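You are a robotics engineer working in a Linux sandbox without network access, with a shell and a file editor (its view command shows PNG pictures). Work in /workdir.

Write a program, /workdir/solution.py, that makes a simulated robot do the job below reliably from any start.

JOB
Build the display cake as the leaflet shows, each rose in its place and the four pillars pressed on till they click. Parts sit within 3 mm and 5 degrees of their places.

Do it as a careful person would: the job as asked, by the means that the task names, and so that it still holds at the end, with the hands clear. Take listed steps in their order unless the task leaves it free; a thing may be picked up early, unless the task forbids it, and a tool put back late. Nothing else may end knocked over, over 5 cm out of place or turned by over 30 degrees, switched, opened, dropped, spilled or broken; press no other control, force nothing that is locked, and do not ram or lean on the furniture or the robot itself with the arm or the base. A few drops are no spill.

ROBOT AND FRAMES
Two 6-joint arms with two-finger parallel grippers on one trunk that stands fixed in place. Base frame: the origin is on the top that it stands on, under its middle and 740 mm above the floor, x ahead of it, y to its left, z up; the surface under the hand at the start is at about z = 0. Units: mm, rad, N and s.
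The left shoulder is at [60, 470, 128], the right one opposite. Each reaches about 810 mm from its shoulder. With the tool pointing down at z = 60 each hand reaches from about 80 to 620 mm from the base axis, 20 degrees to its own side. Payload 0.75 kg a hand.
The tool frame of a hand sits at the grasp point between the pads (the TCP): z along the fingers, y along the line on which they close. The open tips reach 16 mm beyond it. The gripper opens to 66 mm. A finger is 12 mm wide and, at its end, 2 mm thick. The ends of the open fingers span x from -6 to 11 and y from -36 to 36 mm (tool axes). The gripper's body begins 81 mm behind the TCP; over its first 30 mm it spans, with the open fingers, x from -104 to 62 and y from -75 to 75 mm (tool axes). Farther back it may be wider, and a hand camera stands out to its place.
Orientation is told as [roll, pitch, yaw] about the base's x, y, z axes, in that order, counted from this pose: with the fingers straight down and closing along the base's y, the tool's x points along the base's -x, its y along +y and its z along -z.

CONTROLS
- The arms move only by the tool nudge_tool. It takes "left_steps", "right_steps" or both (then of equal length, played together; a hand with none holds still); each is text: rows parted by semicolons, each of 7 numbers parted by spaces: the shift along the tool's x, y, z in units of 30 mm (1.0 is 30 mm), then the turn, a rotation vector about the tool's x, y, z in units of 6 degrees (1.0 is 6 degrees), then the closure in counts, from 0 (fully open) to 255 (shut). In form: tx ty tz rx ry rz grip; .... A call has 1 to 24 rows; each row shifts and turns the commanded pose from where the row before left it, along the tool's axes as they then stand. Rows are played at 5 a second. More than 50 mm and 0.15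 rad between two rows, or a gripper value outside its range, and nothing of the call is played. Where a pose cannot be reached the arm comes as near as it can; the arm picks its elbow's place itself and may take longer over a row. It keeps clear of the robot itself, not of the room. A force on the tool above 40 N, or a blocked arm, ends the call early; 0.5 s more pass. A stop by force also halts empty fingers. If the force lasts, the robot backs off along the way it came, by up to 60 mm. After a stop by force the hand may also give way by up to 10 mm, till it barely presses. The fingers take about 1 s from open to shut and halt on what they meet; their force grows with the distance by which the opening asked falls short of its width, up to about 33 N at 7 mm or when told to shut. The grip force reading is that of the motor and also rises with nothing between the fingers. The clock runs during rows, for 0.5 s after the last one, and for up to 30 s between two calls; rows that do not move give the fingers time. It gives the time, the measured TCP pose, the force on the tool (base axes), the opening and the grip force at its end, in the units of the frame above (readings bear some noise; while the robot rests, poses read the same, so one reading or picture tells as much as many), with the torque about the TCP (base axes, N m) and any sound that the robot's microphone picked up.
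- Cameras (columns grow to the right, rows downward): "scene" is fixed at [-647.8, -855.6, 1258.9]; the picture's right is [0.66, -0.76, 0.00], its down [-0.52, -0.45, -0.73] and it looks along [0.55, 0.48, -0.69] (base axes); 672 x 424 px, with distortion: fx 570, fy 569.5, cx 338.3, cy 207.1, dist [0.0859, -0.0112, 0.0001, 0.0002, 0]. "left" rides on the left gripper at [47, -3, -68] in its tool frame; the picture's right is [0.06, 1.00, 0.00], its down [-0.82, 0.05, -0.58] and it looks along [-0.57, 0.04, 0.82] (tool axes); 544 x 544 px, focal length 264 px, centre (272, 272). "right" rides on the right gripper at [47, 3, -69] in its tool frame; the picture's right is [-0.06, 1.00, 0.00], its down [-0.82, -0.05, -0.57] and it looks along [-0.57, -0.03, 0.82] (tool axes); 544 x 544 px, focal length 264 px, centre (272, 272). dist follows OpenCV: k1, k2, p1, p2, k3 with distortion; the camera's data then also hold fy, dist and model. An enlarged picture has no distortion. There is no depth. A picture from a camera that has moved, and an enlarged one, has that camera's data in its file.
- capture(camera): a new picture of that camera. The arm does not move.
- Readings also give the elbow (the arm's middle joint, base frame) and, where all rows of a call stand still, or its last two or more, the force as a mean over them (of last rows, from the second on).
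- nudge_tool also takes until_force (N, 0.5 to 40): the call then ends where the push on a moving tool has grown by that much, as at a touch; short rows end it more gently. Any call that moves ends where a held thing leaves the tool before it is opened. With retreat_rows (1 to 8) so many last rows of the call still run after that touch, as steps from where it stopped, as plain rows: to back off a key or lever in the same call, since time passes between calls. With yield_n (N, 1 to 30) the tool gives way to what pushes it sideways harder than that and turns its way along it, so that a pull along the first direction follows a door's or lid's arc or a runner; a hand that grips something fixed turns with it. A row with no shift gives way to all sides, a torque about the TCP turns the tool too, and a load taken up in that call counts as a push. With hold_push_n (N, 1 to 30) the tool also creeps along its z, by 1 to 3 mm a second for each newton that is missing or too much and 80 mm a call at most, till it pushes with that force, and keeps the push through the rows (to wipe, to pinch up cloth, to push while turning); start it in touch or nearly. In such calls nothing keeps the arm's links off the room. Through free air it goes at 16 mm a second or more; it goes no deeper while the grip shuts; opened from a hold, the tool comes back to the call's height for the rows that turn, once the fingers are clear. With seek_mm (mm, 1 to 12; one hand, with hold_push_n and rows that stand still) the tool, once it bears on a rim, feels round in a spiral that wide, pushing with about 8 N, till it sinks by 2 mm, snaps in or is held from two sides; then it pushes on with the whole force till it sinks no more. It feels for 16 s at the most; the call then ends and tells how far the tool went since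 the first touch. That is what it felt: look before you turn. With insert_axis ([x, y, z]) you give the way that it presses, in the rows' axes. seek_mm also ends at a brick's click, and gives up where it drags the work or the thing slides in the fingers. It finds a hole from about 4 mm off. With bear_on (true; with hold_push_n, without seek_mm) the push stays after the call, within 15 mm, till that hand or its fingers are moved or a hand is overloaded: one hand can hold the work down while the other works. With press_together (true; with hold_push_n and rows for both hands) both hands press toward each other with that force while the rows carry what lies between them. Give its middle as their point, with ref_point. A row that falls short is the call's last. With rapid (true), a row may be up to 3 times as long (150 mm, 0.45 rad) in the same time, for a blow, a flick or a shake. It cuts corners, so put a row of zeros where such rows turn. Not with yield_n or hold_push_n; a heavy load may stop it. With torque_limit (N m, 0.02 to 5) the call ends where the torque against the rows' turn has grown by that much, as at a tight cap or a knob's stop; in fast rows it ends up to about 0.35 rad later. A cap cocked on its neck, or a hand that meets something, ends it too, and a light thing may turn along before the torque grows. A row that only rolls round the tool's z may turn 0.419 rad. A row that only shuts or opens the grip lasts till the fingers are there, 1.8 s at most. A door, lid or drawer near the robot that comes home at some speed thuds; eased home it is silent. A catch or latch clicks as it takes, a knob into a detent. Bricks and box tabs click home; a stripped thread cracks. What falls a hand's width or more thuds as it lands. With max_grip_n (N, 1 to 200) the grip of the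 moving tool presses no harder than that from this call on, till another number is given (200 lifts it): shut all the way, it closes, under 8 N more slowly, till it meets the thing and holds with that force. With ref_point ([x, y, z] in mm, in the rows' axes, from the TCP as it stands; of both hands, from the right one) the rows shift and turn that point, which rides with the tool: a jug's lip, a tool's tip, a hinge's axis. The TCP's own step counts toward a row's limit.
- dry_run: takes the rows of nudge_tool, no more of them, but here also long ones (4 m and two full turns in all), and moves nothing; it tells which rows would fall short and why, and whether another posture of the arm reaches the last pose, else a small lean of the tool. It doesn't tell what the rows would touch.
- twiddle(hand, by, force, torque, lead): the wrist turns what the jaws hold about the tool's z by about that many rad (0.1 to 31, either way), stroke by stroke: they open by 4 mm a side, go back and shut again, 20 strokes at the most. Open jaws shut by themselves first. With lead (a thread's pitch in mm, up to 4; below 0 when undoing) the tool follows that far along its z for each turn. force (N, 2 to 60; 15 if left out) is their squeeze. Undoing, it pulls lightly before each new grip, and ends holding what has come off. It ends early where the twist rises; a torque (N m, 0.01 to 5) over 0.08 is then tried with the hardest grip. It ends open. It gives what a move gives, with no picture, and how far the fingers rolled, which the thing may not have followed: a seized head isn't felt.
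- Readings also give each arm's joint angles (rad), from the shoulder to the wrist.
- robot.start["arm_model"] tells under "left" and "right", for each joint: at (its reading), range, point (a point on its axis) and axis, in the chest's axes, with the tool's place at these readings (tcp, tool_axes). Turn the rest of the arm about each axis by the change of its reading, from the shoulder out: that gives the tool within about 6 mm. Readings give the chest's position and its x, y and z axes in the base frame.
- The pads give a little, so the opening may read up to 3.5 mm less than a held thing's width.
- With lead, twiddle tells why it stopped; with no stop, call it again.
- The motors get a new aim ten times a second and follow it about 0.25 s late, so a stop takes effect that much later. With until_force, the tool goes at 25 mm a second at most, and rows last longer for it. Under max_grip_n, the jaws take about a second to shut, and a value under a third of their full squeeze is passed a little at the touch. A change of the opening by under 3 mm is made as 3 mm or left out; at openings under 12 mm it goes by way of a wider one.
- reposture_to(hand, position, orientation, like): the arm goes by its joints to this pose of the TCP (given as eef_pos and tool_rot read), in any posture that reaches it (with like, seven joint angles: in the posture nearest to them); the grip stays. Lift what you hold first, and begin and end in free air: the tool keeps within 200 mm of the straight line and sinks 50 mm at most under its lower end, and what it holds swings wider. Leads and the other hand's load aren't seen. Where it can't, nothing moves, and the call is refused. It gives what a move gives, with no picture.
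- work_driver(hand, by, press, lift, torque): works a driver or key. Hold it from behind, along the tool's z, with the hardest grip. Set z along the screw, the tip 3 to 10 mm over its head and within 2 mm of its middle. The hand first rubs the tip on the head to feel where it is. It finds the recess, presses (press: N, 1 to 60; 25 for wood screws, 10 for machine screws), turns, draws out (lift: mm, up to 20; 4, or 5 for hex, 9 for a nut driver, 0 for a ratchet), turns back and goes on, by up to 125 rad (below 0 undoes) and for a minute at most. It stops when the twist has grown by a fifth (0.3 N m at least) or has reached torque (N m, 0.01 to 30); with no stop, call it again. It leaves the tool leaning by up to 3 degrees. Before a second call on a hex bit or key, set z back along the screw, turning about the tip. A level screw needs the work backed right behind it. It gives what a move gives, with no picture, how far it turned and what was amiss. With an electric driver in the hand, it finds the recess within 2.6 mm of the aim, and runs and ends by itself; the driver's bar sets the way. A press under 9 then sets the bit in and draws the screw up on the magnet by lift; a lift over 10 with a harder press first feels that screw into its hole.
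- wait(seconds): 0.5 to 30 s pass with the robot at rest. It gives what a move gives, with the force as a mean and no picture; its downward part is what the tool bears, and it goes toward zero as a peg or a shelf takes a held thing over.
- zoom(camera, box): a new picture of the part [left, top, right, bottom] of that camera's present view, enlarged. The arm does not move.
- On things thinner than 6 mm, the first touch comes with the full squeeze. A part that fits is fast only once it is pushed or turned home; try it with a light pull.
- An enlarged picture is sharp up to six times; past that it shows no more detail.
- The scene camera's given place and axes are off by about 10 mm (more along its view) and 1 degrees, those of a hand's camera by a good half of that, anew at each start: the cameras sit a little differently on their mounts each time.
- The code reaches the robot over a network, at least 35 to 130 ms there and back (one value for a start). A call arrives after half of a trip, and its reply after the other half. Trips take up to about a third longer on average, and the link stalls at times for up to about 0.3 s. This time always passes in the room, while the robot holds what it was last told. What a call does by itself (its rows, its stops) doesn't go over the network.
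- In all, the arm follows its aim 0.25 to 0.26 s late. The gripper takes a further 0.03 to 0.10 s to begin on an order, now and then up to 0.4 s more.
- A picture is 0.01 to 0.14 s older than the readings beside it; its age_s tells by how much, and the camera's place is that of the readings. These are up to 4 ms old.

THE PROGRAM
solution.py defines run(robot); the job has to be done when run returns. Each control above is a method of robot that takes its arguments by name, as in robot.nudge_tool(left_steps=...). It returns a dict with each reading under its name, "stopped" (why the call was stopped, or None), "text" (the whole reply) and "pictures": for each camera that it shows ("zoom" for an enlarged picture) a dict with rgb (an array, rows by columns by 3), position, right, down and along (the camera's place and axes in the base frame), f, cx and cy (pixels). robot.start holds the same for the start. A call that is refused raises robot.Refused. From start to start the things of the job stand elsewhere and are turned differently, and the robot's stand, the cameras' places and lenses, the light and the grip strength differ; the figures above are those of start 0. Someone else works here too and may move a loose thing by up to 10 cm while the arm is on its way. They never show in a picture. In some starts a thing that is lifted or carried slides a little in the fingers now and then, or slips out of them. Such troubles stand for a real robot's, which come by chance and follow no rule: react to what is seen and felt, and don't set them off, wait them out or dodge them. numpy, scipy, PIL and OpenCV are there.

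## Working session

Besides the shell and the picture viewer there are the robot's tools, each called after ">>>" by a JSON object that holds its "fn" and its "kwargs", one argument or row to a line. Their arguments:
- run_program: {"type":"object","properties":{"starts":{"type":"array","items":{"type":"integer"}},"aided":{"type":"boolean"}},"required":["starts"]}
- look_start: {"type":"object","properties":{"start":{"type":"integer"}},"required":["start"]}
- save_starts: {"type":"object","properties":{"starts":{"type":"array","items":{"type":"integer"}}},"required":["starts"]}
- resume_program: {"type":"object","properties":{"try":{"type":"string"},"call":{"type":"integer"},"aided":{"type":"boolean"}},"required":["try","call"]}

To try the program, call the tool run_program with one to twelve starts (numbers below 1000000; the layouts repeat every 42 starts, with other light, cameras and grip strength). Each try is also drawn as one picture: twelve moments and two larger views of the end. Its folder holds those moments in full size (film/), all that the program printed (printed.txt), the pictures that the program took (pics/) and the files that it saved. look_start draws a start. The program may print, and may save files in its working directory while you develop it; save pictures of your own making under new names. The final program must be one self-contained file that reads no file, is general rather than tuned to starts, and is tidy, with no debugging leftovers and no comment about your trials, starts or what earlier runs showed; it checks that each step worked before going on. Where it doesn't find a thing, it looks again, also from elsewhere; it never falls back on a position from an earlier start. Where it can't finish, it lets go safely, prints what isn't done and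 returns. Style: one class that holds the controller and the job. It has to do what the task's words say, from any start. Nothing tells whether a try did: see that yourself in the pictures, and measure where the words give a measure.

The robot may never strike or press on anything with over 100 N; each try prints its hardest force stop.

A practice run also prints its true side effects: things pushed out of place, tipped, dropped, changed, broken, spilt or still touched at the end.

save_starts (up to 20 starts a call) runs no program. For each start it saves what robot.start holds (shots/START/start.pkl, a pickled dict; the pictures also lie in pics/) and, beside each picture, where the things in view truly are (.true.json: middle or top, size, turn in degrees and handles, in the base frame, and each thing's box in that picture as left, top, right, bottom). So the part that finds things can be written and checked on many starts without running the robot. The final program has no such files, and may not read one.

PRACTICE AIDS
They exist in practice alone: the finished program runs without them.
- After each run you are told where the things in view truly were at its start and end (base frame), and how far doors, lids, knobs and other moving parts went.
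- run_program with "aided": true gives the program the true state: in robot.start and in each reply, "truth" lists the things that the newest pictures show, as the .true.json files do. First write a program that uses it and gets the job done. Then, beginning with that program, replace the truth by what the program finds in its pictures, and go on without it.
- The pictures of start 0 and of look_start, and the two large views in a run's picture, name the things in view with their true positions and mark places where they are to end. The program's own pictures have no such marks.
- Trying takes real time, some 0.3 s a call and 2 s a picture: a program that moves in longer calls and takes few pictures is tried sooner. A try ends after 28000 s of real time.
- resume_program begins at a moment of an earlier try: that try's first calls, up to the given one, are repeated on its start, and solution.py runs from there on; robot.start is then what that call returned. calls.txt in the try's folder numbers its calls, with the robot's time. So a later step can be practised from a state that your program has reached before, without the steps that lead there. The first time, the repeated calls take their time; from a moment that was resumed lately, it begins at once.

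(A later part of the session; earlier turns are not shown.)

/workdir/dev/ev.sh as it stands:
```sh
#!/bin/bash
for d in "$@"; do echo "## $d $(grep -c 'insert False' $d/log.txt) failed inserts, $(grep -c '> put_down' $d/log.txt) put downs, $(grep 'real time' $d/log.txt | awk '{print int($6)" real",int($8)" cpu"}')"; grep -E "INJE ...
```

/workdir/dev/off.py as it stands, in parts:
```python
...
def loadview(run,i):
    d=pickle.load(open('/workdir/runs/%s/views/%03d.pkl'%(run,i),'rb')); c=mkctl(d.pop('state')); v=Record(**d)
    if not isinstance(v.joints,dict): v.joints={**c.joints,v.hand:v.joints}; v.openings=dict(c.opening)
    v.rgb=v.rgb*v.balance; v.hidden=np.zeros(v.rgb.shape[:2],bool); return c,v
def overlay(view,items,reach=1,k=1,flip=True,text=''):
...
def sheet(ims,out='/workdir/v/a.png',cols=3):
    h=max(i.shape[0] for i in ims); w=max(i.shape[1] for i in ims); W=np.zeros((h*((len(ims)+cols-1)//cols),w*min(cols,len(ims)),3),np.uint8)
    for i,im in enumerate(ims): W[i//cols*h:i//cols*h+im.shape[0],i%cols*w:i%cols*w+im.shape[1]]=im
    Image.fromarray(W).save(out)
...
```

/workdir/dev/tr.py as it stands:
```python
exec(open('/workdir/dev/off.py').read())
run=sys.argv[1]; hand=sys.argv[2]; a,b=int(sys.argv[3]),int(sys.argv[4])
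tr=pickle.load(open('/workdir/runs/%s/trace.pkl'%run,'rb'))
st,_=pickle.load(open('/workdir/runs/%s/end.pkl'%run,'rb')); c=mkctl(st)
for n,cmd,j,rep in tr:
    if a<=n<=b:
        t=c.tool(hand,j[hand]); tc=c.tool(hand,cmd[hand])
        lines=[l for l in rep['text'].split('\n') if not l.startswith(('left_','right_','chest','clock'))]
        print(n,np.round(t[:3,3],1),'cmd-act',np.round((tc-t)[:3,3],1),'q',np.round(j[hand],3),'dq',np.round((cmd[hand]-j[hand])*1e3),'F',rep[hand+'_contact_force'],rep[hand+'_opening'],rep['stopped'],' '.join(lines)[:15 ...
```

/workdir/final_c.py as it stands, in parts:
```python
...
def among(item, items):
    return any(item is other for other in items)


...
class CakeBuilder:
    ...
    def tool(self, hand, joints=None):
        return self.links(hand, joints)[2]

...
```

```bash
cd /workdir && sed -n 100,225p src/b_shapes.py; sed -n 95,170p src/a_geometry.py
```

```text
    "upper plate": Record(count=1, colour="white", tilts=(0, 45), period=0),
    "top tier": Record(count=1, colour="brown", tilts=(0,), period=0),
    "topper": Record(count=1, colour="gold", tilts=(0, 108), period=180),
    "pillar": Record(count=4, colour="white", tilts=(91, 0, 180), period=0),
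    "red rose": Record(count=1, colour="red", tilts=(90, 180, 138, 55, 0), period=0),
    **{kind: Record(count=1, colour=kind.split()[0], tilts=(0, 55, 90, 138, 180), period=0) for kind in SMALL_ROSES},
}
# The least and the most x and y of the room in front of the trunk in which the hands work.
WORK_AREA = np.array([(-50.0, -560.0), (600.0, 560.0)])
# The trunk and the arms' bases, and the room that is kept clear until the table has been seen.
FIXTURES = [lathe("none", [(48, 0), (48, 800)])] + [lathe("none", [(radius, 0), (radius, height)], SHOULDER[hand][:2])
                                                    for hand in HANDS for radius, height in ((111, 36), (80, 160))]
UNKNOWN_TABLE = [box("none", (-100, 700), (-700, 700), (0, 125))]
UNKNOWN_LEAFLET = [box("none", (0, 200), (-700, 700), (0, 310))]


def depth_outside(solid, points):
    """Distance of points (in the shape's frame) from a piece's bounding box or cylinder."""
    offset = abs(points - solid.middle)
    over = offset - solid.half
    if solid.is_round:
        over = np.stack([length(offset[..., :2]) - solid.half[X], over[..., Z]], -1)
    return length(np.maximum(over, 0)) + np.minimum(over.max(-1), 0)


def shape_balls(shape):
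    """Small balls on a shape's corners, to check it for collisions while it is carried."""
    points = np.vstack([p.points[::4 if p.half[X] > 30 else 8 if p.is_round else 1] for p in shape])
    return np.c_[points, np.zeros(len(points))]


def corners(shape):
    return np.vstack([p.points for p in shape])


def middle_of(shape, pose):
    points = corners(shape)
    return carry(pose, [(points.min(0) + points.max(0)) / 2])[0]


def span_of(shape):
    return np.ptp(corners(shape), axis=0).max()


def resting(kind, tilt):
    """Poses in which a thing rests at a tilt on a level surface, with its middle over the origin."""
    shape, pose = SHAPES[kind], turn(Y, tilt * DEG)
    pose = shift(-middle_of(shape, pose)[X], 0, -carry(pose, corners(shape))[:, Z].min()) @ pose
    return turn(Z, np.arange(0, 360 if tilt % 180 else LOOSE[kind].period or 1, 20) * DEG) @ pose


def thing(kind, pose, shape=None, score=1.0, is_sure=True):
    return Record(kind=kind, pose=pose, shape=shape or SHAPES[kind], score=score, is_sure=is_sure)


def merged(things, frame):
    """Things as one shape in a frame."""
    return [piece(p.colour, carry(inverse(frame) @ item.pose, p.points), p.is_round, p.slack)
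            for item in things for p in item.shape]


# --------------------------------------------------------------------- grips

# The room left beside a part by the open fingers, and how high a part is lifted and is held over its seat.
FINGER_ROOM, TIGHT_ROOM, LIFT, HOVER = 8.0, 4.0, 45.0, 28.0
# Leans of the fingers from a part's axis, and turns about it (degrees).
ACROSS = (90, -90, 75, 105, -75, -105, 60, 120, -60, -120, 135, -135, 45, -45)
ALONG = (180, 0, 155, -155, 25, -25)
COARSE, FINE = range(0, 360, 15), range(0, 360, 5)


def grips(width, heights, leans, backs, spins=COARSE, aside=0.0, skews=(0,), room=FINGER_ROOM, is_final=True,
          is_weak=False):
    """A family of ways to hold a part, each with one tool pose (in the part's frame) for each spin about its axis.

    The fingers cross the part's axis at a height, leaning from it with the camera on the lower side, drawn back
    by some mm and rolled by a skew. The first values are preferred. Final grips leave the part free to be fitted;
    weak ones are only for a cake that stands too far out for the others.
    """
    height, lean, back, skew = (values[:, None] for values in grid(heights, leans, backs, skews))
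    ranks = grid(range(len(heights)), np.minimum(range(len(leans)), 4), range(len(backs)), 12 * np.not_equal(skews, 0))
    return Record(width=width, opening=min(width + 2 * room, FULL_OPENING), is_final=is_final, is_weak=is_weak,
                  costs=0.25 * sum(ranks) + FINGER_ROOM - room,
                  tools=turn(Z, np.array(spins) * DEG) @ shift(0, aside, height) @ turn(Y, -lean * DEG) @ DOWN
                  @ shift(z=-back) @ turn(Z, skew * DEG))


def rose_grips(width, height, backs, size):
    """Ways to shift a rose on the table: by its head, also in tight places and askew, or from end to end."""
    return [grips(width, (height,), ACROSS + ALONG, backs, room=room, is_final=False)
            for room in (FINGER_ROOM, TIGHT_ROOM)] + [
        grips(1.07 * width, (height,), ACROSS, backs[:1], skews=(35, -35), room=7.5, is_final=False),
        grips(size, (size / 2,), (90, -90), backs, FINE, skews=(90, -90), room=6, is_final=False)]


def wall_grips(rise, leans, is_weak=False):
    """Ways to hold the top tier by its wall. The more the finger in its hole leans, the worse it holds."""
    return [grips(40, (TOP_TIER + rise,), leans, (5,), aside=aside, is_weak=is_weak) for aside in (30.5, -30.5)]


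DRAG_GRIPS = wall_grips(4, (25, 35, 45, 55))
# For each part: the tilts at which it is put down on the table, how deep it goes into its seat, the turn after
# which it fits again, how hard it is squeezed, the elevations from which it is watched, and its grips.
HANDLING = {
    "red rose": Record(rests=(90,), depth=STEM, period=15, squeeze=6, watch=(8, 35), grips=[
        grips(37, (35,), (50, 45, 55, 40, 30, 20), (7,)), *rose_grips(37, 29, (6, 9), 42)]),
    **{kind: Record(rests=(90, 55, 0), depth=STEM, period=15, squeeze=6, watch=(8, 35), grips=[
        grips(28, (32,), (40, 45, 30, 50, 20), (9,)), *rose_grips(28, 26, (8, 11), 36)]) for kind in SMALL_ROSES},
    "pillar": Record(rests=(91,), depth=12, period=15, squeeze=200, watch=(8, 35), grips=[
        grips(17, (43, 36), (50, 55, 45, 60, 40), (10,)),
        *(grips(17, (36, 27, 48), ACROSS, (10, 13), FINE, room=room, is_final=False)
          for room in (FINGER_ROOM, TIGHT_ROOM)),
        grips(19, (58, 17), ACROSS, (10, 13), FINE, room=TIGHT_ROOM + 1, is_final=False),
        grips(19, (36, 27, 48), ACROSS, (10,), skews=(30, -30), is_final=False)]),
    "upper plate": Record(rests=(0,), depth=PIN, period=90, squeeze=200, watch=(-2, 2), grips=[
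        grips(28.5, (28,), (25, 35, 15, 45), (7,))]),
    "top tier": Record(rests=(0,), depth=22, period=15, squeeze=6, watch=(8, 35), grips=[
        *wall_grips(0, (15, 20)), *wall_grips(1, (25, 30, 35), is_weak=True)]),
    "topper": Record(rests=(0,), depth=PLUG, period=180, squeeze=15, watch=(8, 35), grips=[
        grips(12, (45,), (45, 55, 35, 65, 25), (6,), (90, 270)),
        grips(12, (45,), (0, -25, -45, -65, 90, -90), (6,), (90, 270), is_final=False),
        grips(44.7, (50.4,), (65, -65, 55, -55, 45, -45, 80, -80, 108, -108, 135, -135), (9, 12), (0, 180),
              is_final=False),
        grips(41.8, (13,), ACROSS, (9, 12), (0, 180), is_final=False)]),
}

# ---------------------------------------------------------------------- arms

HANDS = ("left", "right")
OTHER = {"left": "right", "right": "left"}
SIDE = {"left": -1.0, "right": 1.0}
SHOULDER = {"left": np.array([60, 470, 127.9]), "right": np.array([60, -470, 127.9])}
ELBOW, FOREARM, HAND_LENGTH = (59.55, 0.0, 300.0), 300.0, 199.7
JOINT_LOW = np.array([-1.2, -1.5, 0.55, -2.9, 0.18, -2.95])
JOINT_HIGH = np.array([1.33, 1.15, 2.8, 2.9, 2.1, 2.95])
JOINT_MARGIN = np.array([0.25, 0.25, 0.4, 0.25, 0.25, 0.25])
# How far each joint stops short of its aim (rad), and how stiff it is (N mm per rad).
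JOINT_FRICTION = np.array([3.0, 9.0, 7.0, 2.0, 3.5, 2.0]) * 1e-3
JOINT_STIFFNESS = np.array([43.0, 265.0, 227.0, 10.0, 37.0, 10.0]) * 1e3
# How much each joint counts toward the length of a way, and toward the variety of postures.
JOINT_WEIGHT = np.array([1.0, 1.0, 0.8, 0.3, 0.4, 0.2])
POSTURE_WEIGHT = np.array([2.0, 1.5, 1.0, 0.8, 1.0, 0.6])
# How large an arm's errors may be: six joint offsets, shift and tilt of its
# base, shift and turn of its camera.
ERROR_SPREAD = np.array([0.05] * 6 + [3.0] * 3 + [0.007] * 2 + [4.0] * 3 + [0.01] * 3)
CALIBRATION_VIEWS = 10
FULL_OPENING = 66.0
# Gaps from this width on all count as free.
FAR = 30.0
# How far from a shoulder the fingers can still point nearly straight down over the cake.
EASY_REACH = 560.0


def arm_links(hand, joints):
    """Poses of the upper arm, the forearm and the tool for joint angles (..., 6)."""
    side, q = SIDE[hand], np.moveaxis(joints, -1, 0)
    upper = shift(*SHOULDER[hand]) @ turn(Z, side * q[0]) @ turn(Y, q[1])
    fore = upper @ shift(*ELBOW) @ turn(Y, q[2])
    wrist = fore @ shift(z=FOREARM) @ turn(Z, side * q[3]) @ turn(Y, q[4]) @ turn(Z, side * q[5])
    return upper, fore, wrist @ shift(z=HAND_LENGTH)


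def arm_joints(hand, tool):
    """Joint angles, elbow up, for tool pose(s); an arm that falls short is stretched."""
    side, upper, kink = SIDE[hand], np.hypot(ELBOW[0], ELBOW[2]), np.arctan2(ELBOW[0], ELBOW[2])
    wrist = tool[..., :3, 3] - HAND_LENGTH * tool[..., :3, Z] - SHOULDER[hand]
    swing = np.arctan2(wrist[..., Y], wrist[..., X])
    bend = np.arccos(np.clip((length(wrist) ** 2 - upper ** 2 - FOREARM ** 2) / (2 * upper * FOREARM), -1, 1))
    lean = (np.arctan2(length(wrist[..., :2]), wrist[..., Z])
            - np.arctan2(FOREARM * np.sin(bend), upper + FOREARM * np.cos(bend)))
    m = turn(Y, -lean - bend) @ turn(Z, -swing) @ tool
    return np.stack([side * swing, lean - kink, bend + kink, side * np.arctan2(m[..., 1, 2], m[..., 0, 2]),
                     np.arccos(np.clip(m[..., 2, 2], -1, 1)), side * np.arctan2(m[..., 2, 1], -m[..., 2, 0])], -1)


def shoulder_distance(point):
    """How far a point is from the nearer shoulder, seen from above."""
    return min(length((point - shoulder)[:2]) for shoulder in SHOULDER.values())


def finger_balls(opening):
    """Balls (x, y, z, radius) that fill the two fingers, in the tool frame."""
    depth, across, side = grid([1.5, 6, 11, 17, 24, 32, 42, 53, 65, 77, 88], (-1, 1), (-1, 1))
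    radius = np.clip(1 + 0.14 * depth, 1.5, 10)
    half_width = np.clip(6 + 0.316 * depth, 11 * across, 30)
    return np.stack([across * (half_width - radius), side * (opening / 2 + 0.09 * depth + radius),
                     16 - depth, radius], 1)


# Balls (x, y, z, radius) that fill the gripper's body with its camera, the upper arm and the forearm.
HAND_BALLS = np.array([(x, y, -96, 18) for x in (-10, 10) for y in (-60, -30, 0, 30, 60)]
                      + [(x, y, z, 15) for x, z in ((-96, -111), (-78, -119)) for y in (-10, 10)]
                      + [(47, 0, -68, 14), (-50, 0, -128, 18), (0, 0, -130, 34), (0, 0, -165, 34),
                         (0, 0, -200, 42)], float)
UPPER_BALLS = np.array([(0, 0, z, 32) for z in (150, 200, 250)] + [(15, 0, 300, 38), (60, 0, 300, 38)], float)
FORE_BALLS = np.array([(0, 0, z, 34) for z in (60, 110, 160, 210, 260)], float)
```

```bash
cd /workdir && cat > dev/t82.py <<'E'
exec(open('/workdir/dev/off.py').read())
run=sys.argv[1]; ims=[]
for i in map(int,sys.argv[2:]):
    c,v=loadview(run,i); k=400/len(v.rgb)
    items=[(t.shape,t.pose) for t in c.things if 'rose' in t.kind and not among(t,c.built)]
    try: ims.append(overlay(v,items,k=k,text='%d %s'%(i,v.hand)))
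    except Exception as e: ims.append(overlay(v,[],k=k,text='%d %s'%(i,v.hand)))
sheet(ims)
E
python dev/t82.py 037_start268 110 111 112 113 114 115; python dev/tr.py 037_start268 left 440 458 | cut -c1-200
```

```text
440 [267.7 -47.5 148.8] cmd-act [-4.3 -0.9  0.1] q [ 1.03  0.81  0.66  0.49  1.69 -1.56] dq [  5.  -9.  20.   8. -11.  -6.] F [-5.6, 7.7, -3.3] 43.9 None 
443 [267.6 -47.6 148.9] cmd-act [-4.2 -0.7  0. ] q [ 1.03  0.81  0.66  0.49  1.69 -1.56] dq [  4. -11.  23.   8. -12.  -6.] F [-4.7, 7.1, -2.2] 43.9 None right joints allow a turn about the tool's z o
444 [114.   92.9 135.4] cmd-act [ 149.3 -141.3   13.6] q [1.16 0.14 1.82 0.56 1.3  1.17] dq [ -122.   659. -1139.   -70.   375. -2732.] F [1.9, -4.3, 0.2] 43.9 None left joints allow a turn about the 
445 [108.  102.9 133.2] cmd-act [ 0.8 -8.5  5.2] q [1.16 0.11 1.87 0.57 1.28 1.28] dq [   6.   14.  -35.    3.    8. -109.] F [2.0, -4.9, -0.3] 43.9 None left joints allow a turn about the tool's z of
446 [108.  102.9 133.1] cmd-act [-5.6  1.   2.3] q [1.16 0.11 1.87 0.57 1.28 1.29] dq [ 10. -15.  13.   9.  -7.   2.] F [2.0, -4.4, -0.9] 43.9 None 
448 [186.1  82.6 122.4] cmd-act [-83.7  21.3  13. ] q [ 1.14  0.24  1.64  0.25  1.31 -1.51] dq [  30. -144.  246.  330.  -41. 2798.] F [-2.5, 4.5, -0.3] 43.9 None left joints allow a turn about the to
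449 [219.7  75.3 121.4] cmd-act [-34.6   6.    0.2] q [ 1.13  0.29  1.55  0.12  1.33 -2.55] dq [  11.  -51.   94.  128.  -22. 1041.] F [-2.0, 4.2, -0.8] 43.9 None left joints allow a turn about the to
450 [220.4  74.8 121.3] cmd-act [-1.4 -1.  -2. ] q [ 1.13  0.29  1.54  0.12  1.33 -2.56] dq [ 1.  3.  3.  6. -6. -7.] F [-0.7, 2.0, 0.5] 43.9 None 
452 [385.6 377.2 278.9] cmd-act [-166.6 -303.4 -159.6] q [ 0.27 -0.04  1.45  0.    1.75 -0.59] dq [  859.   332.   104.   122.  -435. -1976.] F [0.3, -0.8, -2.7] 43.9 None left joints allow a turn abo
453 [360.5 467.7 320.6] cmd-act [ 22.  -90.5 -33.9] q [ 0.03 -0.14  1.42 -0.04  1.88  0.  ] dq [ 255.   84.   26.   27. -123. -571.] F [0.6, -0.2, -2.2] 43.9 None left joints allow a turn about the to
454 [360.3 468.2 321.6] cmd-act [-3.9 -0.3  6.4] q [ 0.03 -0.14  1.41 -0.04  1.88  0.  ] dq [  9. -19.  -2. -12.   2.   7.] F [1.3, -1.5, -1.0] 66.0 None left joints allow a turn about the tool's z of
455 [360.2 468.3 321.9] cmd-act [-3.8 -0.4  6.1] q [ 0.03 -0.14  1.41 -0.04  1.88  0.  ] dq [  9. -19.  -2. -12.   2.   7.] F [2.3, 0.1, -0.6] 66.0 None right joints allow a turn about the tool's z of
457 [360.  468.5 323.1] cmd-act [-3.6 -0.6  4.9] q [ 0.03 -0.14  1.41 -0.04  1.88  0.  ] dq [ 10. -18.   1. -12.  -0.   8.] F [1.3, -0.3, -1.4] 66.0 None right joints allow a turn about the tool's z o
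458 [359.9 468.6 323.2] cmd-act [-3.5 -0.7  4.7] q [ 0.03 -0.14  1.41 -0.04  1.88  0.  ] dq [ 10. -16.   1. -11.   1.   8.] F [1.2, 0.0, -0.2] 66.0 None right joints allow a turn about the tool's z of
```

View /workdir/v/a.png

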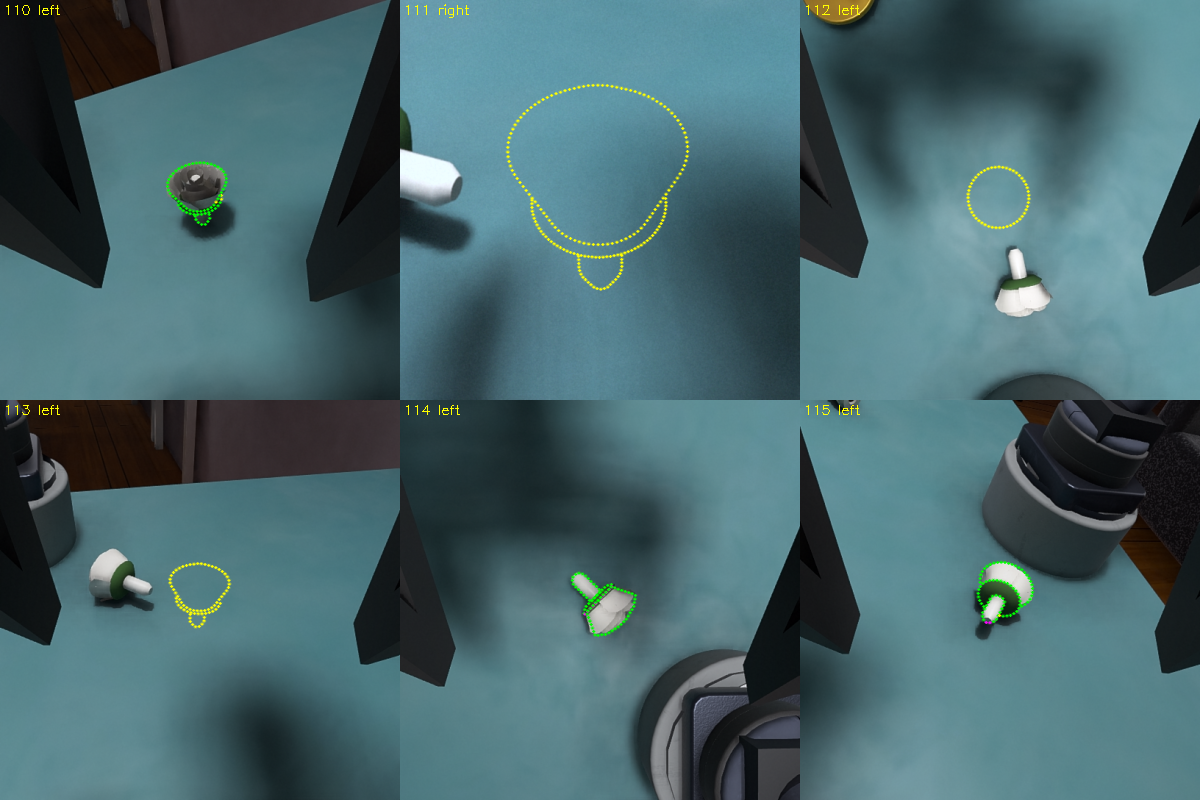

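```bash
cd /workdir && cat src/f_survey.py
```

```text
    # --- getting to know the table

    def prepare(self):
        """Calibrates both arms on the cake; begins anew if the views disagree, as when it is moved meanwhile."""
        for hand in HANDS:
            self.grip(hand, FULL_OPENING)
        for limit in (300, 600, np.inf):
            self.cake, self.errors, sightings = None, {hand: np.zeros(17) for hand in HANDS}, []
            if (all(self.park(OTHER[hand]) and self.find_cake(hand, sightings) and self.calibrate(hand, sightings)
                    for hand in HANDS) and self.park("right") and self.find_cake("left", sightings)
                    and self.misfit < limit):
                self.things.append(self.cake)
                self.built.append(self.cake)
                return True
        return False

    def known(self, *kinds):
        return [item for item in self.things if item.kind in kinds]

    def forget(self, items):
        self.things = [item for item in self.things if not among(item, items)]

    def on_table(self, points):
        low = np.maximum(self.table[0] + 15, (-20, -np.inf))
        return np.all((points[..., :2] > low) & (points[..., :2] < self.table[1] - 15), -1)

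    def take_viewpoint(self, hand, point, distance, elevation, azimuth=(-180, 180), pitch=(0, 10), across=None,
                       clear=20, skip=()):
        """Moves a hand to where its camera has a free sight, clear mm wide, of a point.

        The ranges are in mm and degrees; across is an azimuth to look square to, as far as can be.
        """
        low, high = np.transpose([distance, elevation, azimuth, (-40, 40), pitch])
        drawn = self.random.uniform(low, high, (900, 5)).T
        tools = self.aims(hand, point, *drawn)
        costs = self.strain(hand, tools, 10) + 0.3 * length((self.joints_for(hand, tools) - self.joints[hand])
                                                            * JOINT_WEIGHT)
        if across is not None:
            costs += 1.5 * np.cos((drawn[2] - across) * DEG) ** 2
        good = np.argsort(costs)[:min(np.isfinite(costs).sum(), 150)]
        if not len(good):
            return False
        costs = costs[good] + 3 * self.blocked(hand, tools[good], point, clear, skip)
        return any(self.travel(hand, tool) for tool in tools[good[np.argsort(costs)[:3]]])

    def blocked(self, hand, tools, point, clear, skip):
        """How far (0 to 1 and more) things and the other arm reach into the sight of a point."""
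        eyes = (tools @ self.eye(hand))[:, :3, 3]
        share = np.linspace(0.08, 0.9, 20)
        line, radii = point + share[:, None] * (eyes - point)[:, None], clear * (1 - share)
        others, sizes = self.other_balls(hand)
        arm = (cdist(line.reshape(-1, 3), others[sizes > 0]) - sizes[sizes > 0]).min(1).reshape(len(eyes), -1)
        gaps = self.thing_gaps(line, radii, [*skip, *self.known("unknown")]) + [(arm - radii).min(1)]
        return np.sum(np.maximum(-np.array(gaps), 0), 0) / clear

    def overview(self, hand, x, y):
        """A wide view of the table round a point, or None."""
        if self.take_viewpoint(hand, np.array([x, y, 20.0]), (310, 380), (60, 88), pitch=(8, 18), clear=80):
            return self.look(hand)
        return None

    def loose(self, *kinds):
        return [item for item in self.known(*kinds or LOOSE) if not among(item, self.built)]

    def missing(self, kind):
        return LOOSE[kind].count - len(self.known(kind)) - sum(bool(h) and h.kind == kind for h in self.held.values())

    def adopt(self, fits):
        """Adds the best of these finds to the known things, as long as such things are missing."""
        for fit in sorted(fits, key=lambda fit: -fit.score):
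            middle = middle_of(fit.shape, fit.pose)
            if self.missing(fit.kind) and all(length(middle - middle_of(item.shape, item.pose)) > 18
                                              for item in self.loose() + self.known(fit.kind)):
                self.things.append(fit)

    def collect(self, views):
        """Adds to the known things all the missing ones that these views show on the table or in the block."""
        for kind in filter(self.missing, LOOSE):
            masked = [self.mask(view, skip=self.known("unknown")) for view in views]
            fits = [fit for i, view in enumerate(masked)
                    for fit in spot(view, masked[:i] + masked[i + 1:], kind, self.on_table)]
            self.adopt(fits + self.spot_in_block(views, kind))

    def spot_in_block(self, views, kind):
        """Finds of a rose that stands in one of the holes along the block's middle line."""
        fits = []
        for block in self.known("block") if kind.endswith("rose") else ():
            for pose in standing(block.pose) @ shift(0, np.linspace(-100, 100, 17), BLOCK_TOP - STEM):
                tried = [judge([view], kind, pose, ON_SURFACE) for view in self.showing(views, thing(kind, pose))]
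                fits += [fit for fit in tried if fit.score > 0.6 and abs((inverse(pose) @ fit.pose)[X, 3]) < 5]
        return fits

    def showing(self, views, item):
        """Those of the views that have a free sight of a thing, with a mark on what is in front of it."""
        middle = middle_of(item.shape, item.pose)
        masked = [self.mask(view, middle, [item, *self.known("unknown")]) for view in views
                  if abs(project(view, middle)[0] / len(view.rgb) - 0.5).max() < 0.5]
        return [view for view in masked if shows(view, item.shape, item.pose)]

    def spot_near(self, views, kind, points):
        """Finds of a thing that lies on or leans against others, near one of some points of their surfaces."""
        bare = [self.mask(view, skip=self.known(*TOPS)) for view in views]
        guesses = [guess for point in points for view in bare
                   for guess in guesses_near(view, kind, point + (0, 0, 15), point[Z])[:3]]
        fits = []
        for _, pose in sorted(guesses, key=lambda guess: -guess[0])[:40]:
            masked = self.showing(views, thing(kind, pose))
            if len(masked) > 1:
                fits.append(judge(masked, kind, pose, LEANING))
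        core = [(0, 0, 0.7 * corners(SHAPES[kind])[:, Z].max())]
        return [fit for fit in fits if fit.score > 0.55
                and np.min(self.thing_gaps(carry(fit.pose[None], core), np.zeros(1)), initial=FAR) > 0]

    def review(self, views):
        """Brings the loose things up to date with views: someone may have moved them."""
        for item in self.loose():
            masked = self.showing(views, item)
            if masked:
                fit = judge(masked, item.kind, item.pose, ON_SURFACE)
                item.pose = fit.pose
                if fit.score < 0.5:
                    self.forget([item])
        self.collect(views)

    def survey(self):
        """Finds the table's edges, the leaflet and the loose things."""
        views = []
        for hand in HANDS:
            for x, y in ((140, 140), (190, 340), (400, 400), (450, 190)):
                views.append(self.overview(hand, x, -SIDE[hand] * y))
            self.park(hand)
        views = [self.mask(view, skip=self.known("unknown")) for view in views if view]
        self.table = table_limits(views)
        leaflet = spot_leaflet(views, self.cake.pose[X, 3], self.table[1, X] - 60)
        if leaflet is None:
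            return False
        self.things.append(thing("leaflet", leaflet))
        self.collect(views)
        self.forget(self.known("unknown"))
        return True

    def read_leaflet(self):
        """The order of the small roses, or None."""
        leaflet = self.known("leaflet")[0]
        panel = carry(leaflet.pose, [(0, -105, 55)])[0]
        hand = "left" if panel[Y] > 0 else "right"
        facing = heading(leaflet.pose) / DEG
        for _ in range(5):
            if self.take_viewpoint(hand, panel, (220, 330), (25, 55), (facing - 35, facing + 35), clear=50,
                                   skip=[leaflet]):
                order = read_rose_order(self.look(hand, panel, 200), leaflet.pose)
                if order:
                    return order
        return None
```

```bash
cd /workdir && grep -h -A1 "===== top tier" -r runs/03[4-7]*/log.txt >/dev/null; for f in runs/02[7-9]*/log.txt runs/03[1-7]*/log.txt; do sed -n '/===== top tier/,/add top tier/p' $f | awk -v f=$f '/plan \(/{match($0,/tilt [0-9.]+/); t=substr($0,RSTART+5,RLENGTH-5); h=$5} /pick \(/{print f, h, 180-t, $5,$6,$7} /left the tool/{print f, "   SLIP", 180-t} ' ; done | sed 's#runs/##; s#/log.txt##' | awk '{printf "%s | ", $0} NR%3==0{print ""}' | cut -c1-220
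```

```text
027_start42 ('left', 15 (True, 36.3, 4.5) | 027_start43 ('left', 35 (True, 38.0, 5.7) | 027_start44 ('left', 15 (True, 36.2, 4.7) | 
027_start45 ('left', 25 (True, 37.8, 6.1) | 027_start46    SLIP 25 | 027_start46 ('left', 25 (True, 22.6, 0.0) | 
027_start46 ('left', 25 (True, 37.8, 6.0) | 027_start47 ('left', 35 (True, 36.0, 6.8) | 027_start48 ('left', 25 (True, 36.0, 4.7) | 
027_start49 ('left', 15 (True, 35.3, 3.4) | 027_start50 ('left', 25 (True, 36.1, 8.4) | 027_start51 ('left', 35 (True, 35.9, 5.6) | 
027_start51 ('right', 25 (True, 37.4, 6.7) | 027_start52 ('left', 35 (True, 36.7, 5.6) | 027_start53 ('left', 35 (True, 38.8, 5.3) | 
028_start54 ('left', 15 (False, 56.1, 0.0) | 028_start54 ('left', 15 (True, 36.6, 6.0) | 028_start55 ('left', 35 (True, 36.3, 6.4) | 
028_start56 ('left', 35 (True, 36.8, 4.9) | 028_start58 ('left', 35 (True, 20.2, 0.1) | 028_start58 ('left', 35 (True, 35.8, 6.2) | 
028_start59 ('left', 25 (True, 36.1, 5.9) | 028_start59 ('left', 25 (True, 37.7, 4.8) | 028_start60 ('left', 35 (True, 36.9, 6.1) | 
028_start61 ('left', 35 (True, 36.7, 5.4) | 028_start84 ('left', 15 (True, 36.6, 6.4) | 028_start91 ('left', 15 (True, 36.3, 6.2) | 
028_start92 ('left', 25 (True, 35.7, 5.9) | 028_start93 ('left', 25 (True, 36.6, 5.2) | 029_start21 ('left', 15 (True, 36.4, 6.0) | 
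029_start22 ('left', 25 (True, 35.8, 6.0) | 029_start23 ('left', 35 (True, 36.4, 6.2) | 029_start23 ('left', 35 (True, 36.4, 6.8) | 
029_start24 ('left', 15 (True, 35.9, 5.4) | 029_start25 ('left', 25 (True, 38.0, 4.6) | 029_start26 ('left', 15 (True, 35.3, 8.8) | 
029_start26 ('right', 15 (True, 36.4, 6.4) | 029_start27 ('left', 35 (True, 37.2, 4.7) | 029_start28 ('left', 25 (True, 35.3, 6.2) | 
029_start29 ('left', 15 (True, 36.4, 3.7) | 029_start57 ('left', 15 (True, 36.3, 7.2) | 032_start20 ('left', 15 (True, 35.8, 6.7) | 
032_start24 ('left', 15 (True, 35.9, 5.4) | 032_start49 ('left', 15 (True, 36.4, 6.5) | 032_start68 ('left', 15 (True, 36.6, 6.1) | 
032_start70 ('left', 25 (True, 36.9, 7.0) | 032_start71 ('left', 15 (True, 35.1, 6.5) | 034_start33 ('left', 35 (True, 36.1, 6.5) | 
034_start37 ('left', 15 (True, 35.4, 4.0) | 034_start38 ('left', 25 (True, 37.8, 4.1) | 035_start217 ('left', 15 (True, 36.4, 7.7) | 
035_start223 ('left', 35 (True, 37.4, 5.4) | 035_start224 ('left', 25 (True, 38.0, 4.2) | 035_start225 ('left', 15 (True, 36.3, 6.0) | 
035_start226 ('left', 35 (True, 36.0, 7.1) | 035_start227 ('left', 35 (True, 37.6, 4.1) | 035_start227 ('left', 35 (True, 36.4, 4.9) | 
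035_start228 ('left', 35 (True, 36.6, 3.6) | 035_start229 ('left', 35 (True, 38.1, 4.9) | 035_start229    SLIP 35 | 
035_start230 ('left', 15 (True, 35.7, 4.8) | 035_start231 ('left', 15 (True, 36.5, 3.9) | 035_start232    SLIP 25 | 
035_start232 ('left', 25 (True, 17.7, 0.0) | 035_start232 ('left', 25 (True, 36.7, 6.3) | 035_start233 ('left', 35 (True, 37.0, 4.1) | 
035_start233    SLIP 35 | 035_start233 ('left', 35 (True, 37.0, 6.8) | 035_start233 ('left', 35 (True, 36.5, 4.8) | 
035_start233 ('left', 35 (True, 38.1, 6.1) | 037_start253 ('left', 15 (True, 36.7, 4.5) | 037_start253 ('right', 20 (True, 35.8, 5.3) | 
037_start256 ('left', 15 (True, 36.7, 6.6) | 037_start256 ('right', 20 (True, 35.8, 6.2) | 037_start257 ('left', 15 (False, 56.0, 0.0) | 
037_start257 ('left', 15 (True, 36.5, 5.6) | 037_start257 ('right', 15 (True, 35.6, 6.9) | 037_start260 ('left', 20 (True, 35.4, 6.7) | 
037_start261 ('left', 15 (True, 35.2, 4.9) | 037_start261 ('right', 15 (True, 35.8, 3.8) | 037_start262 ('left', 15 (True, 36.5, 6.8) | 
037_start262 ('right', 20 (True, 36.5, 4.4) | 037_start263 ('left', 15 (True, 35.8, 6.0) | 037_start263 ('right', 15 (True, 36.2, 6.8) | 
037_start265    SLIP 15 | 037_start265 ('left', 15 (True, 17.8, 0.1) | 037_start265 ('left', 15 (True, 36.3, 7.6) | 
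037_start265 ('right', 20 (True, 37.0, 4.5) | 037_start266 ('left', 15 (True, 36.5, 5.0) | 037_start266 ('right', 15 (True, 36.1, 6.0) | 
037_start268 ('left', 15 (True, 36.3, 6.6) | 037_start268 ('right', 15 (True, 37.0, 7.4) | 037_start271  180 (True, 37.4, 6.1) | 
037_start271 ('left', 15 (True, 36.0, 5.8) | 037_start271    SLIP 15 | 037_start271 ('left', 20 (True, 35.3, 4.2) | 
037_start271 ('right', 15 (False, 56.0, 0.1) | 037_start271 ('right', 15 (False, 56.0, 0.1) | 037_start271 ('right', 15 (True, 35.3, 7.3) | 
037_start313  180 (True, 36.6, 5.1) | 037_start313 ('left', 15 (True, 36.6, 3.9) | 037_start313 ('right', 15 (True, 36.3, 5.5) | 
```

```bash
cd /workdir && python dev/tr.py 037_start265 left 818 846 | cut -c1-200; echo; python dev/tr.py 037_start271 left 757 780 | cut -c1-200; cat > dev/t83.py <<'E'
exec(open('/workdir/dev/off.py').read())
ims=[]
for a in sys.argv[1:]:
    run,i=a.split(':'); c,v=loadview(run,int(i)); k=400/len(v.rgb)
    items=[(t.shape,t.pose) for t in c.things if 'top tier' in t.kind and not among(t,c.built)]+[(h.shape,c.tool(hand)@h.pose) for hand,h in c.held.items() if h]
    try: ims.append(overlay(v,items,k=k,text='%s %s'%(a,v.hand)))
    except Exception as e: ims.append(overlay(v,[],k=k,text='%s %s'%(a,v.hand)))
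sheet(ims)
E
python dev/t83.py 037_start265:184 037_start265:185 037_start265:186 037_start265:187 037_start271:178 037_start271:179
```

```text
818 [565.8 157.6 139.7] cmd-act [-62.2   0.5 -19.3] q [ 0.61  0.76  0.71 -0.18  1.45  0.58] dq [ -53. -132.  294.  323.  -17. -292.] F [-5.6, 4.6, -1.8] 56.1 None left joints allow a turn about the to
819 [565.8 158.6 106.3] cmd-act [ 0.9 -0.1 30. ] q [ 0.61  0.76  0.83 -0.18  1.35  0.6 ] dq [  1.  -1. -97.  -4.  88. -15.] F [3.4, -1.5, 0.4] 56.1 None left joints allow a turn about the tool's z of:
820 [566.5 157.7 106.2] cmd-act [0.3 0.8 0.1] q [ 0.61  0.77  0.82 -0.18  1.35  0.6 ] dq [  0.  -7.  14.  -6. -12.  -2.] F [-6.6, 5.1, -1.9] 56.1 None left joints allow a turn about the tool's z of: [
821 [569.1 158.7 102. ] cmd-act [-1.2 -2.1  1.5] q [ 0.61  0.77  0.83 -0.19  1.33  0.6 ] dq [ 3. -4.  3.  5. -3.  1.] F [-2.3, 1.5, 0.2] 56.1 None left joints allow a turn about the tool's z of: [3.66
822 [569.1 158.7 101.7] cmd-act [ 0.7 -0.5 -3.9] q [ 0.61  0.77  0.82 -0.2   1.33  0.6 ] dq [ 2.  6.  1. -7. -6. -1.] F [-2.3, 1.6, 0.6] 56.1 None 
824 [567.5 160.9  73.9] cmd-act [ 2.3 -2.7 23.9] q [ 0.62  0.79  0.89 -0.2   1.27  0.6 ] dq [  2.  -7. -64.   2.  55.  -5.] F [0.3, -0.5, 1.8] 56.1 None left joints allow a turn about the tool's z of:
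825 [568.8 158.3  60.1] cmd-act [-0.4  3.8  7.2] q [ 0.61  0.81  0.9  -0.2   1.24  0.6 ] dq [ -1. -10.  -5. -10.  22.  -4.] F [-0.2, -0.5, 1.9] 56.1 None left joints allow a turn about the tool's z of
826 [569.4 159.3  50.9] cmd-act [-0.1  1.5  3. ] q [ 0.61  0.81  0.93 -0.2   1.2   0.61] dq [ -2.   2. -16.   2.  23.  -4.] F [4.2, -2.6, 1.2] 56.1 None left joints allow a turn about the tool's z of:
827 [569.6 159.3  50.7] cmd-act [1.  2.3 2.4] q [ 0.61  0.81  0.93 -0.2   1.2   0.61] dq [-3. -7.  5. -5. -2.  1.] F [3.2, -2.0, 1.2] 56.1 None 
828 [570.  159.3  53.2] cmd-act [ 0.6  2.3 -0.1] q [ 0.61  0.81  0.93 -0.21  1.21  0.61] dq [ -3.  -7.  13.  -3. -10.   0.] F [-3.9, 3.4, -1.1] 56.1 None left joints allow a turn about the tool's z of
829 [570.1 159.2  53.4] cmd-act [1.6 1.  3. ] q [ 0.61  0.81  0.93 -0.2   1.21  0.61] dq [-2. -2. -6. -1.  4. -0.] F [-3.7, 3.3, -1.2] 56.1 None 
830 [569.9 159.4  53.6] cmd-act [1.8 0.8 2.8] q [ 0.61  0.81  0.93 -0.21  1.21  0.61] dq [-3. -2. -5.  0.  1. -1.] F [-3.8, 1.4, -0.7] 35.6 None left joints allow a turn about the tool's z of: [3.665,
831 [569.7 159.1  94.3] cmd-act [  2.    1.  -37.9] q [ 0.61  0.8   0.79 -0.19  1.36  0.58] dq [  -1.    2.  128.  -15. -150.   26.] F [-2.4, 2.1, -0.6] 17.8 stopped in row 4 (left hand): the held thi
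832 [569.7 159.1  94.4] cmd-act [-0.   0.  -0.1] q [ 0.61  0.8   0.79 -0.19  1.36  0.58] dq [ 0.  0.  0. -0. -0.  0.] F [-2.2, 2.0, -0.5] 55.4 None left joints allow a turn about the tool's z of: [3.4
833 [569.2 159.3 139. ] cmd-act [  0.4  -0.2 -44.6] q [ 0.61  0.81  0.63 -0.19  1.51  0.56] dq [  -0.   -9.  166.   -3. -153.   23.] F [-7.4, 4.9, -2.5] 55.4 None left joints allow a turn about the to
834 [440.6 136.8 246.7] cmd-act [ 129.3   21.9 -110.5] q [0.58 0.49 0.87 0.37 1.72 1.11] dq [  35.  338. -267. -559. -185. -554.] F [6.4, -5.0, 2.1] 55.4 None left joints allow a turn about the tool's
835 [439.9 136.7 247.1] cmd-act [-4.4  4.8  4.2] q [0.58 0.49 0.87 0.38 1.72 1.12] dq [ -6. -32.  41.   7. -10.  -8.] F [7.0, -5.0, 1.3] 55.4 None 
837 [551.   91.5 135.6] cmd-act [-115.5   50.   115.7] q [0.59 0.7  0.91 0.26 1.14 1.92] dq [ -16. -242.    4.  122.  563. -814.] F [-3.6, 1.9, 1.5] 55.4 None left joints allow a turn about the tool's
838 [551.2  91.2 135.5] cmd-act [ 1.2  1.5 -6.2] q [0.59 0.7  0.91 0.26 1.14 1.92] dq [-5. 10.  2.  8. -2. -5.] F [-2.7, 1.9, 0.6] 55.4 None 
840 [550.5  90.4 167. ] cmd-act [  1.9   2.3 -37.6] q [0.59 0.7  0.79 0.25 1.25 1.95] dq [  -5.    5.  116.   16. -108.  -34.] F [-5.7, 3.9, -2.4] 55.4 None left joints allow a turn about the tool's z
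841 [511.4 185.7 100.7] cmd-act [ 40.2 -94.9  65.2] q [ 0.55  0.69  0.95  0.04  1.53 -0.05] dq [  38.   16. -165.  212. -278. 2004.] F [6.0, -4.1, -0.3] 55.4 None left joints allow a turn about the to
842 [511.2 186.9 101. ] cmd-act [1.1 0.7 7.9] q [ 0.55  0.69  0.95  0.03  1.53 -0.05] dq [ -1.  -9. -11.  -2.  10.  -9.] F [4.3, -2.9, -1.2] 55.4 None 
844 [429.4 166.8 234.4] cmd-act [  82.9   20.8 -125.5] q [0.5  0.5  0.92 0.48 1.84 0.76] dq [  46.  182.   18. -448. -296. -821.] F [4.6, -3.1, 0.3] 55.4 None left joints allow a turn about the tool's
845 [429.3 166.9 234.8] cmd-act [0.2 0.8 7.2] q [0.5  0.5  0.92 0.48 1.84 0.76] dq [ -4.   3. -28.   9.  21.   9.] F [4.9, -2.8, 0.8] 55.4 None 

757 [458.9  99.3 176. ] cmd-act [ -1.   -0.8 -58.4] q [0.68 0.56 0.94 0.18 1.49 0.82] dq [   3.  -17.  227.    6. -235.  -31.] F [-0.9, 0.7, -3.0] 56.3 None left joints allow a turn about the tool's z
758 [548.5 119.5 106.6] cmd-act [-89.4 -19.5  83. ] q [ 0.64  0.75  0.84 -0.06  1.31  0.46] dq [  41. -215.   95.  242.  184.  364.] F [-6.3, 5.5, -1.1] 56.3 None left joints allow a turn about the to
759 [549.8 119.4 103.5] cmd-act [0.8 0.4 3. ] q [ 0.64  0.76  0.83 -0.07  1.31  0.45] dq [ 1. -5.  1. -6. -3.  1.] F [-7.7, 5.0, -0.4] 56.3 None left joints allow a turn about the tool's z of: [3.491,
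760 [550.  119.3 103.5] cmd-act [ 1.2 -0.8  0.1] q [ 0.64  0.76  0.83 -0.07  1.31  0.45] dq [ 2.  3. -4. -8. -4. -1.] F [-6.6, 4.8, -1.0] 56.3 None 
762 [550.5 118.5  77.9] cmd-act [ 0.8  0.1 25.6] q [ 0.64  0.78  0.89 -0.07  1.23  0.45] dq [  3.  -9. -68.  -9.  73.   1.] F [-0.1, -1.4, 1.7] 56.3 None left joints allow a turn about the tool's z of
763 [549.6 118.9  61.5] cmd-act [-0.   2.  10.3] q [ 0.64  0.78  0.94 -0.07  1.19  0.46] dq [ -0.  -6. -25.  -6.  38.  -3.] F [0.9, -0.3, 1.2] 56.3 None left joints allow a turn about the tool's z of:
764 [549.3 120.9  51.1] cmd-act [-0.8  0.7  4.6] q [ 0.64  0.79  0.95 -0.08  1.17  0.46] dq [ 1. -4. -9. -3. 18.  4.] F [-1.9, 1.5, 0.8] 56.3 None left joints allow a turn about the tool's z of: [3.49
765 [549.5 120.2  55.4] cmd-act [-1.2  2.  -8.1] q [ 0.64  0.79  0.94 -0.07  1.18  0.46] dq [  1.   3.  21.  -7. -16.   3.] F [-5.0, 4.6, -0.2] 56.3 None left joints allow a turn about the tool's z of
766 [550.2 119.1  53.7] cmd-act [-0.4 -0.2  4. ] q [ 0.64  0.79  0.94 -0.07  1.17  0.46] dq [ 1. -6. -1. -1.  5.  3.] F [3.2, -2.0, 1.6] 56.3 None left joints allow a turn about the tool's z of: [3.49
767 [548.7 119.3  51.6] cmd-act [-0.6  0.3  0.7] q [ 0.64  0.79  0.95 -0.07  1.17  0.46] dq [ 2. -6.  9. -5. -5.  0.] F [3.8, -2.5, 0.3] 56.3 None left joints allow a turn about the tool's z of: [3.49
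768 [548.5 119.4  51.3] cmd-act [-0.9  1.   3.4] q [ 0.64  0.79  0.95 -0.07  1.17  0.46] dq [  1. -13.  14.  -5.  -5.   2.] F [3.1, -2.3, 1.3] 56.3 None 
769 [549.  119.1  54.1] cmd-act [-1.3  1.3  0.7] q [ 0.64  0.79  0.94 -0.07  1.18  0.46] dq [  0. -14.  24.  -3. -16.   2.] F [-6.4, 3.7, -0.8] 56.3 None left joints allow a turn about the tool's z of
770 [549.2 119.   54.4] cmd-act [0.7 0.2 3. ] q [ 0.64  0.79  0.94 -0.07  1.18  0.46] dq [  2.  -9.  10.  -9. -10.   1.] F [-5.4, 3.2, -0.6] 56.3 None 
771 [549.6 119.4  54.6] cmd-act [ 0.3 -0.2  2.7] q [ 0.64  0.79  0.94 -0.07  1.18  0.46] dq [ 1. -9.  9. -4. -9. -0.] F [-2.2, 2.5, -0.4] 36.0 None left joints allow a turn about the tool's z of: [3.4
772 [547.8 119.8  85.6] cmd-act [  2.   -0.6 -28.2] q [ 0.64  0.79  0.85 -0.07  1.3   0.45] dq [   1.   -2.  103.  -13. -129.   17.] F [0.3, -0.9, -4.1] 36.0 None left joints allow a turn about the to
773 [548.2 119.5  87. ] cmd-act [ 2.   0.3 19.3] q [ 0.64  0.79  0.84 -0.06  1.3   0.45] dq [ -1. -33.   3.  -6.  -5.  -1.] F [0.7, -0.3, -3.2] 36.0 None 
775 [503.6  65.1 204.9] cmd-act [ 46.6  54.7 -98.6] q [ 0.78  0.55  0.94 -0.14  1.19  0.41] dq [-141.  205.  -91.   73.  102.   34.] F [1.9, -2.4, 0.8] 12.9 stopped in row 7 (left hand): the held thin
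776 [503.9  64.7 204.7] cmd-act [-0.3  0.4  0.2] q [ 0.78  0.55  0.94 -0.14  1.19  0.41] dq [-0. -1. -0.  1.  3. -1.] F [2.9, -3.0, 2.6] 56.3 None left joints allow a turn about the tool's z of: [3.31
777 [502.7  65.5 250. ] cmd-act [  0.9  -0.4 -45.1] q [ 0.78  0.59  0.7  -0.13  1.38  0.38] dq [   0.  -48.  237.  -14. -191.   33.] F [-6.3, 5.6, -3.4] 56.3 None left joints allow a turn about the to
778 [534.  191.  226.1] cmd-act [ -29.6 -126.7   20.7] q [ 0.69  0.52  0.91 -0.45  1.49 -1.5 ] dq [  94.   78. -217.  316. -115. 1879.] F [5.8, -4.5, 1.4] 56.3 None left joints allow a turn about the 
779 [533.8 191.5 226.3] cmd-act [-0.6  3.4  7.8] q [ 0.69  0.52  0.91 -0.45  1.5  -1.51] dq [ -3. -15.   2.  -2.   2.  -3.] F [7.0, -4.9, 1.2] 56.3 None 
```

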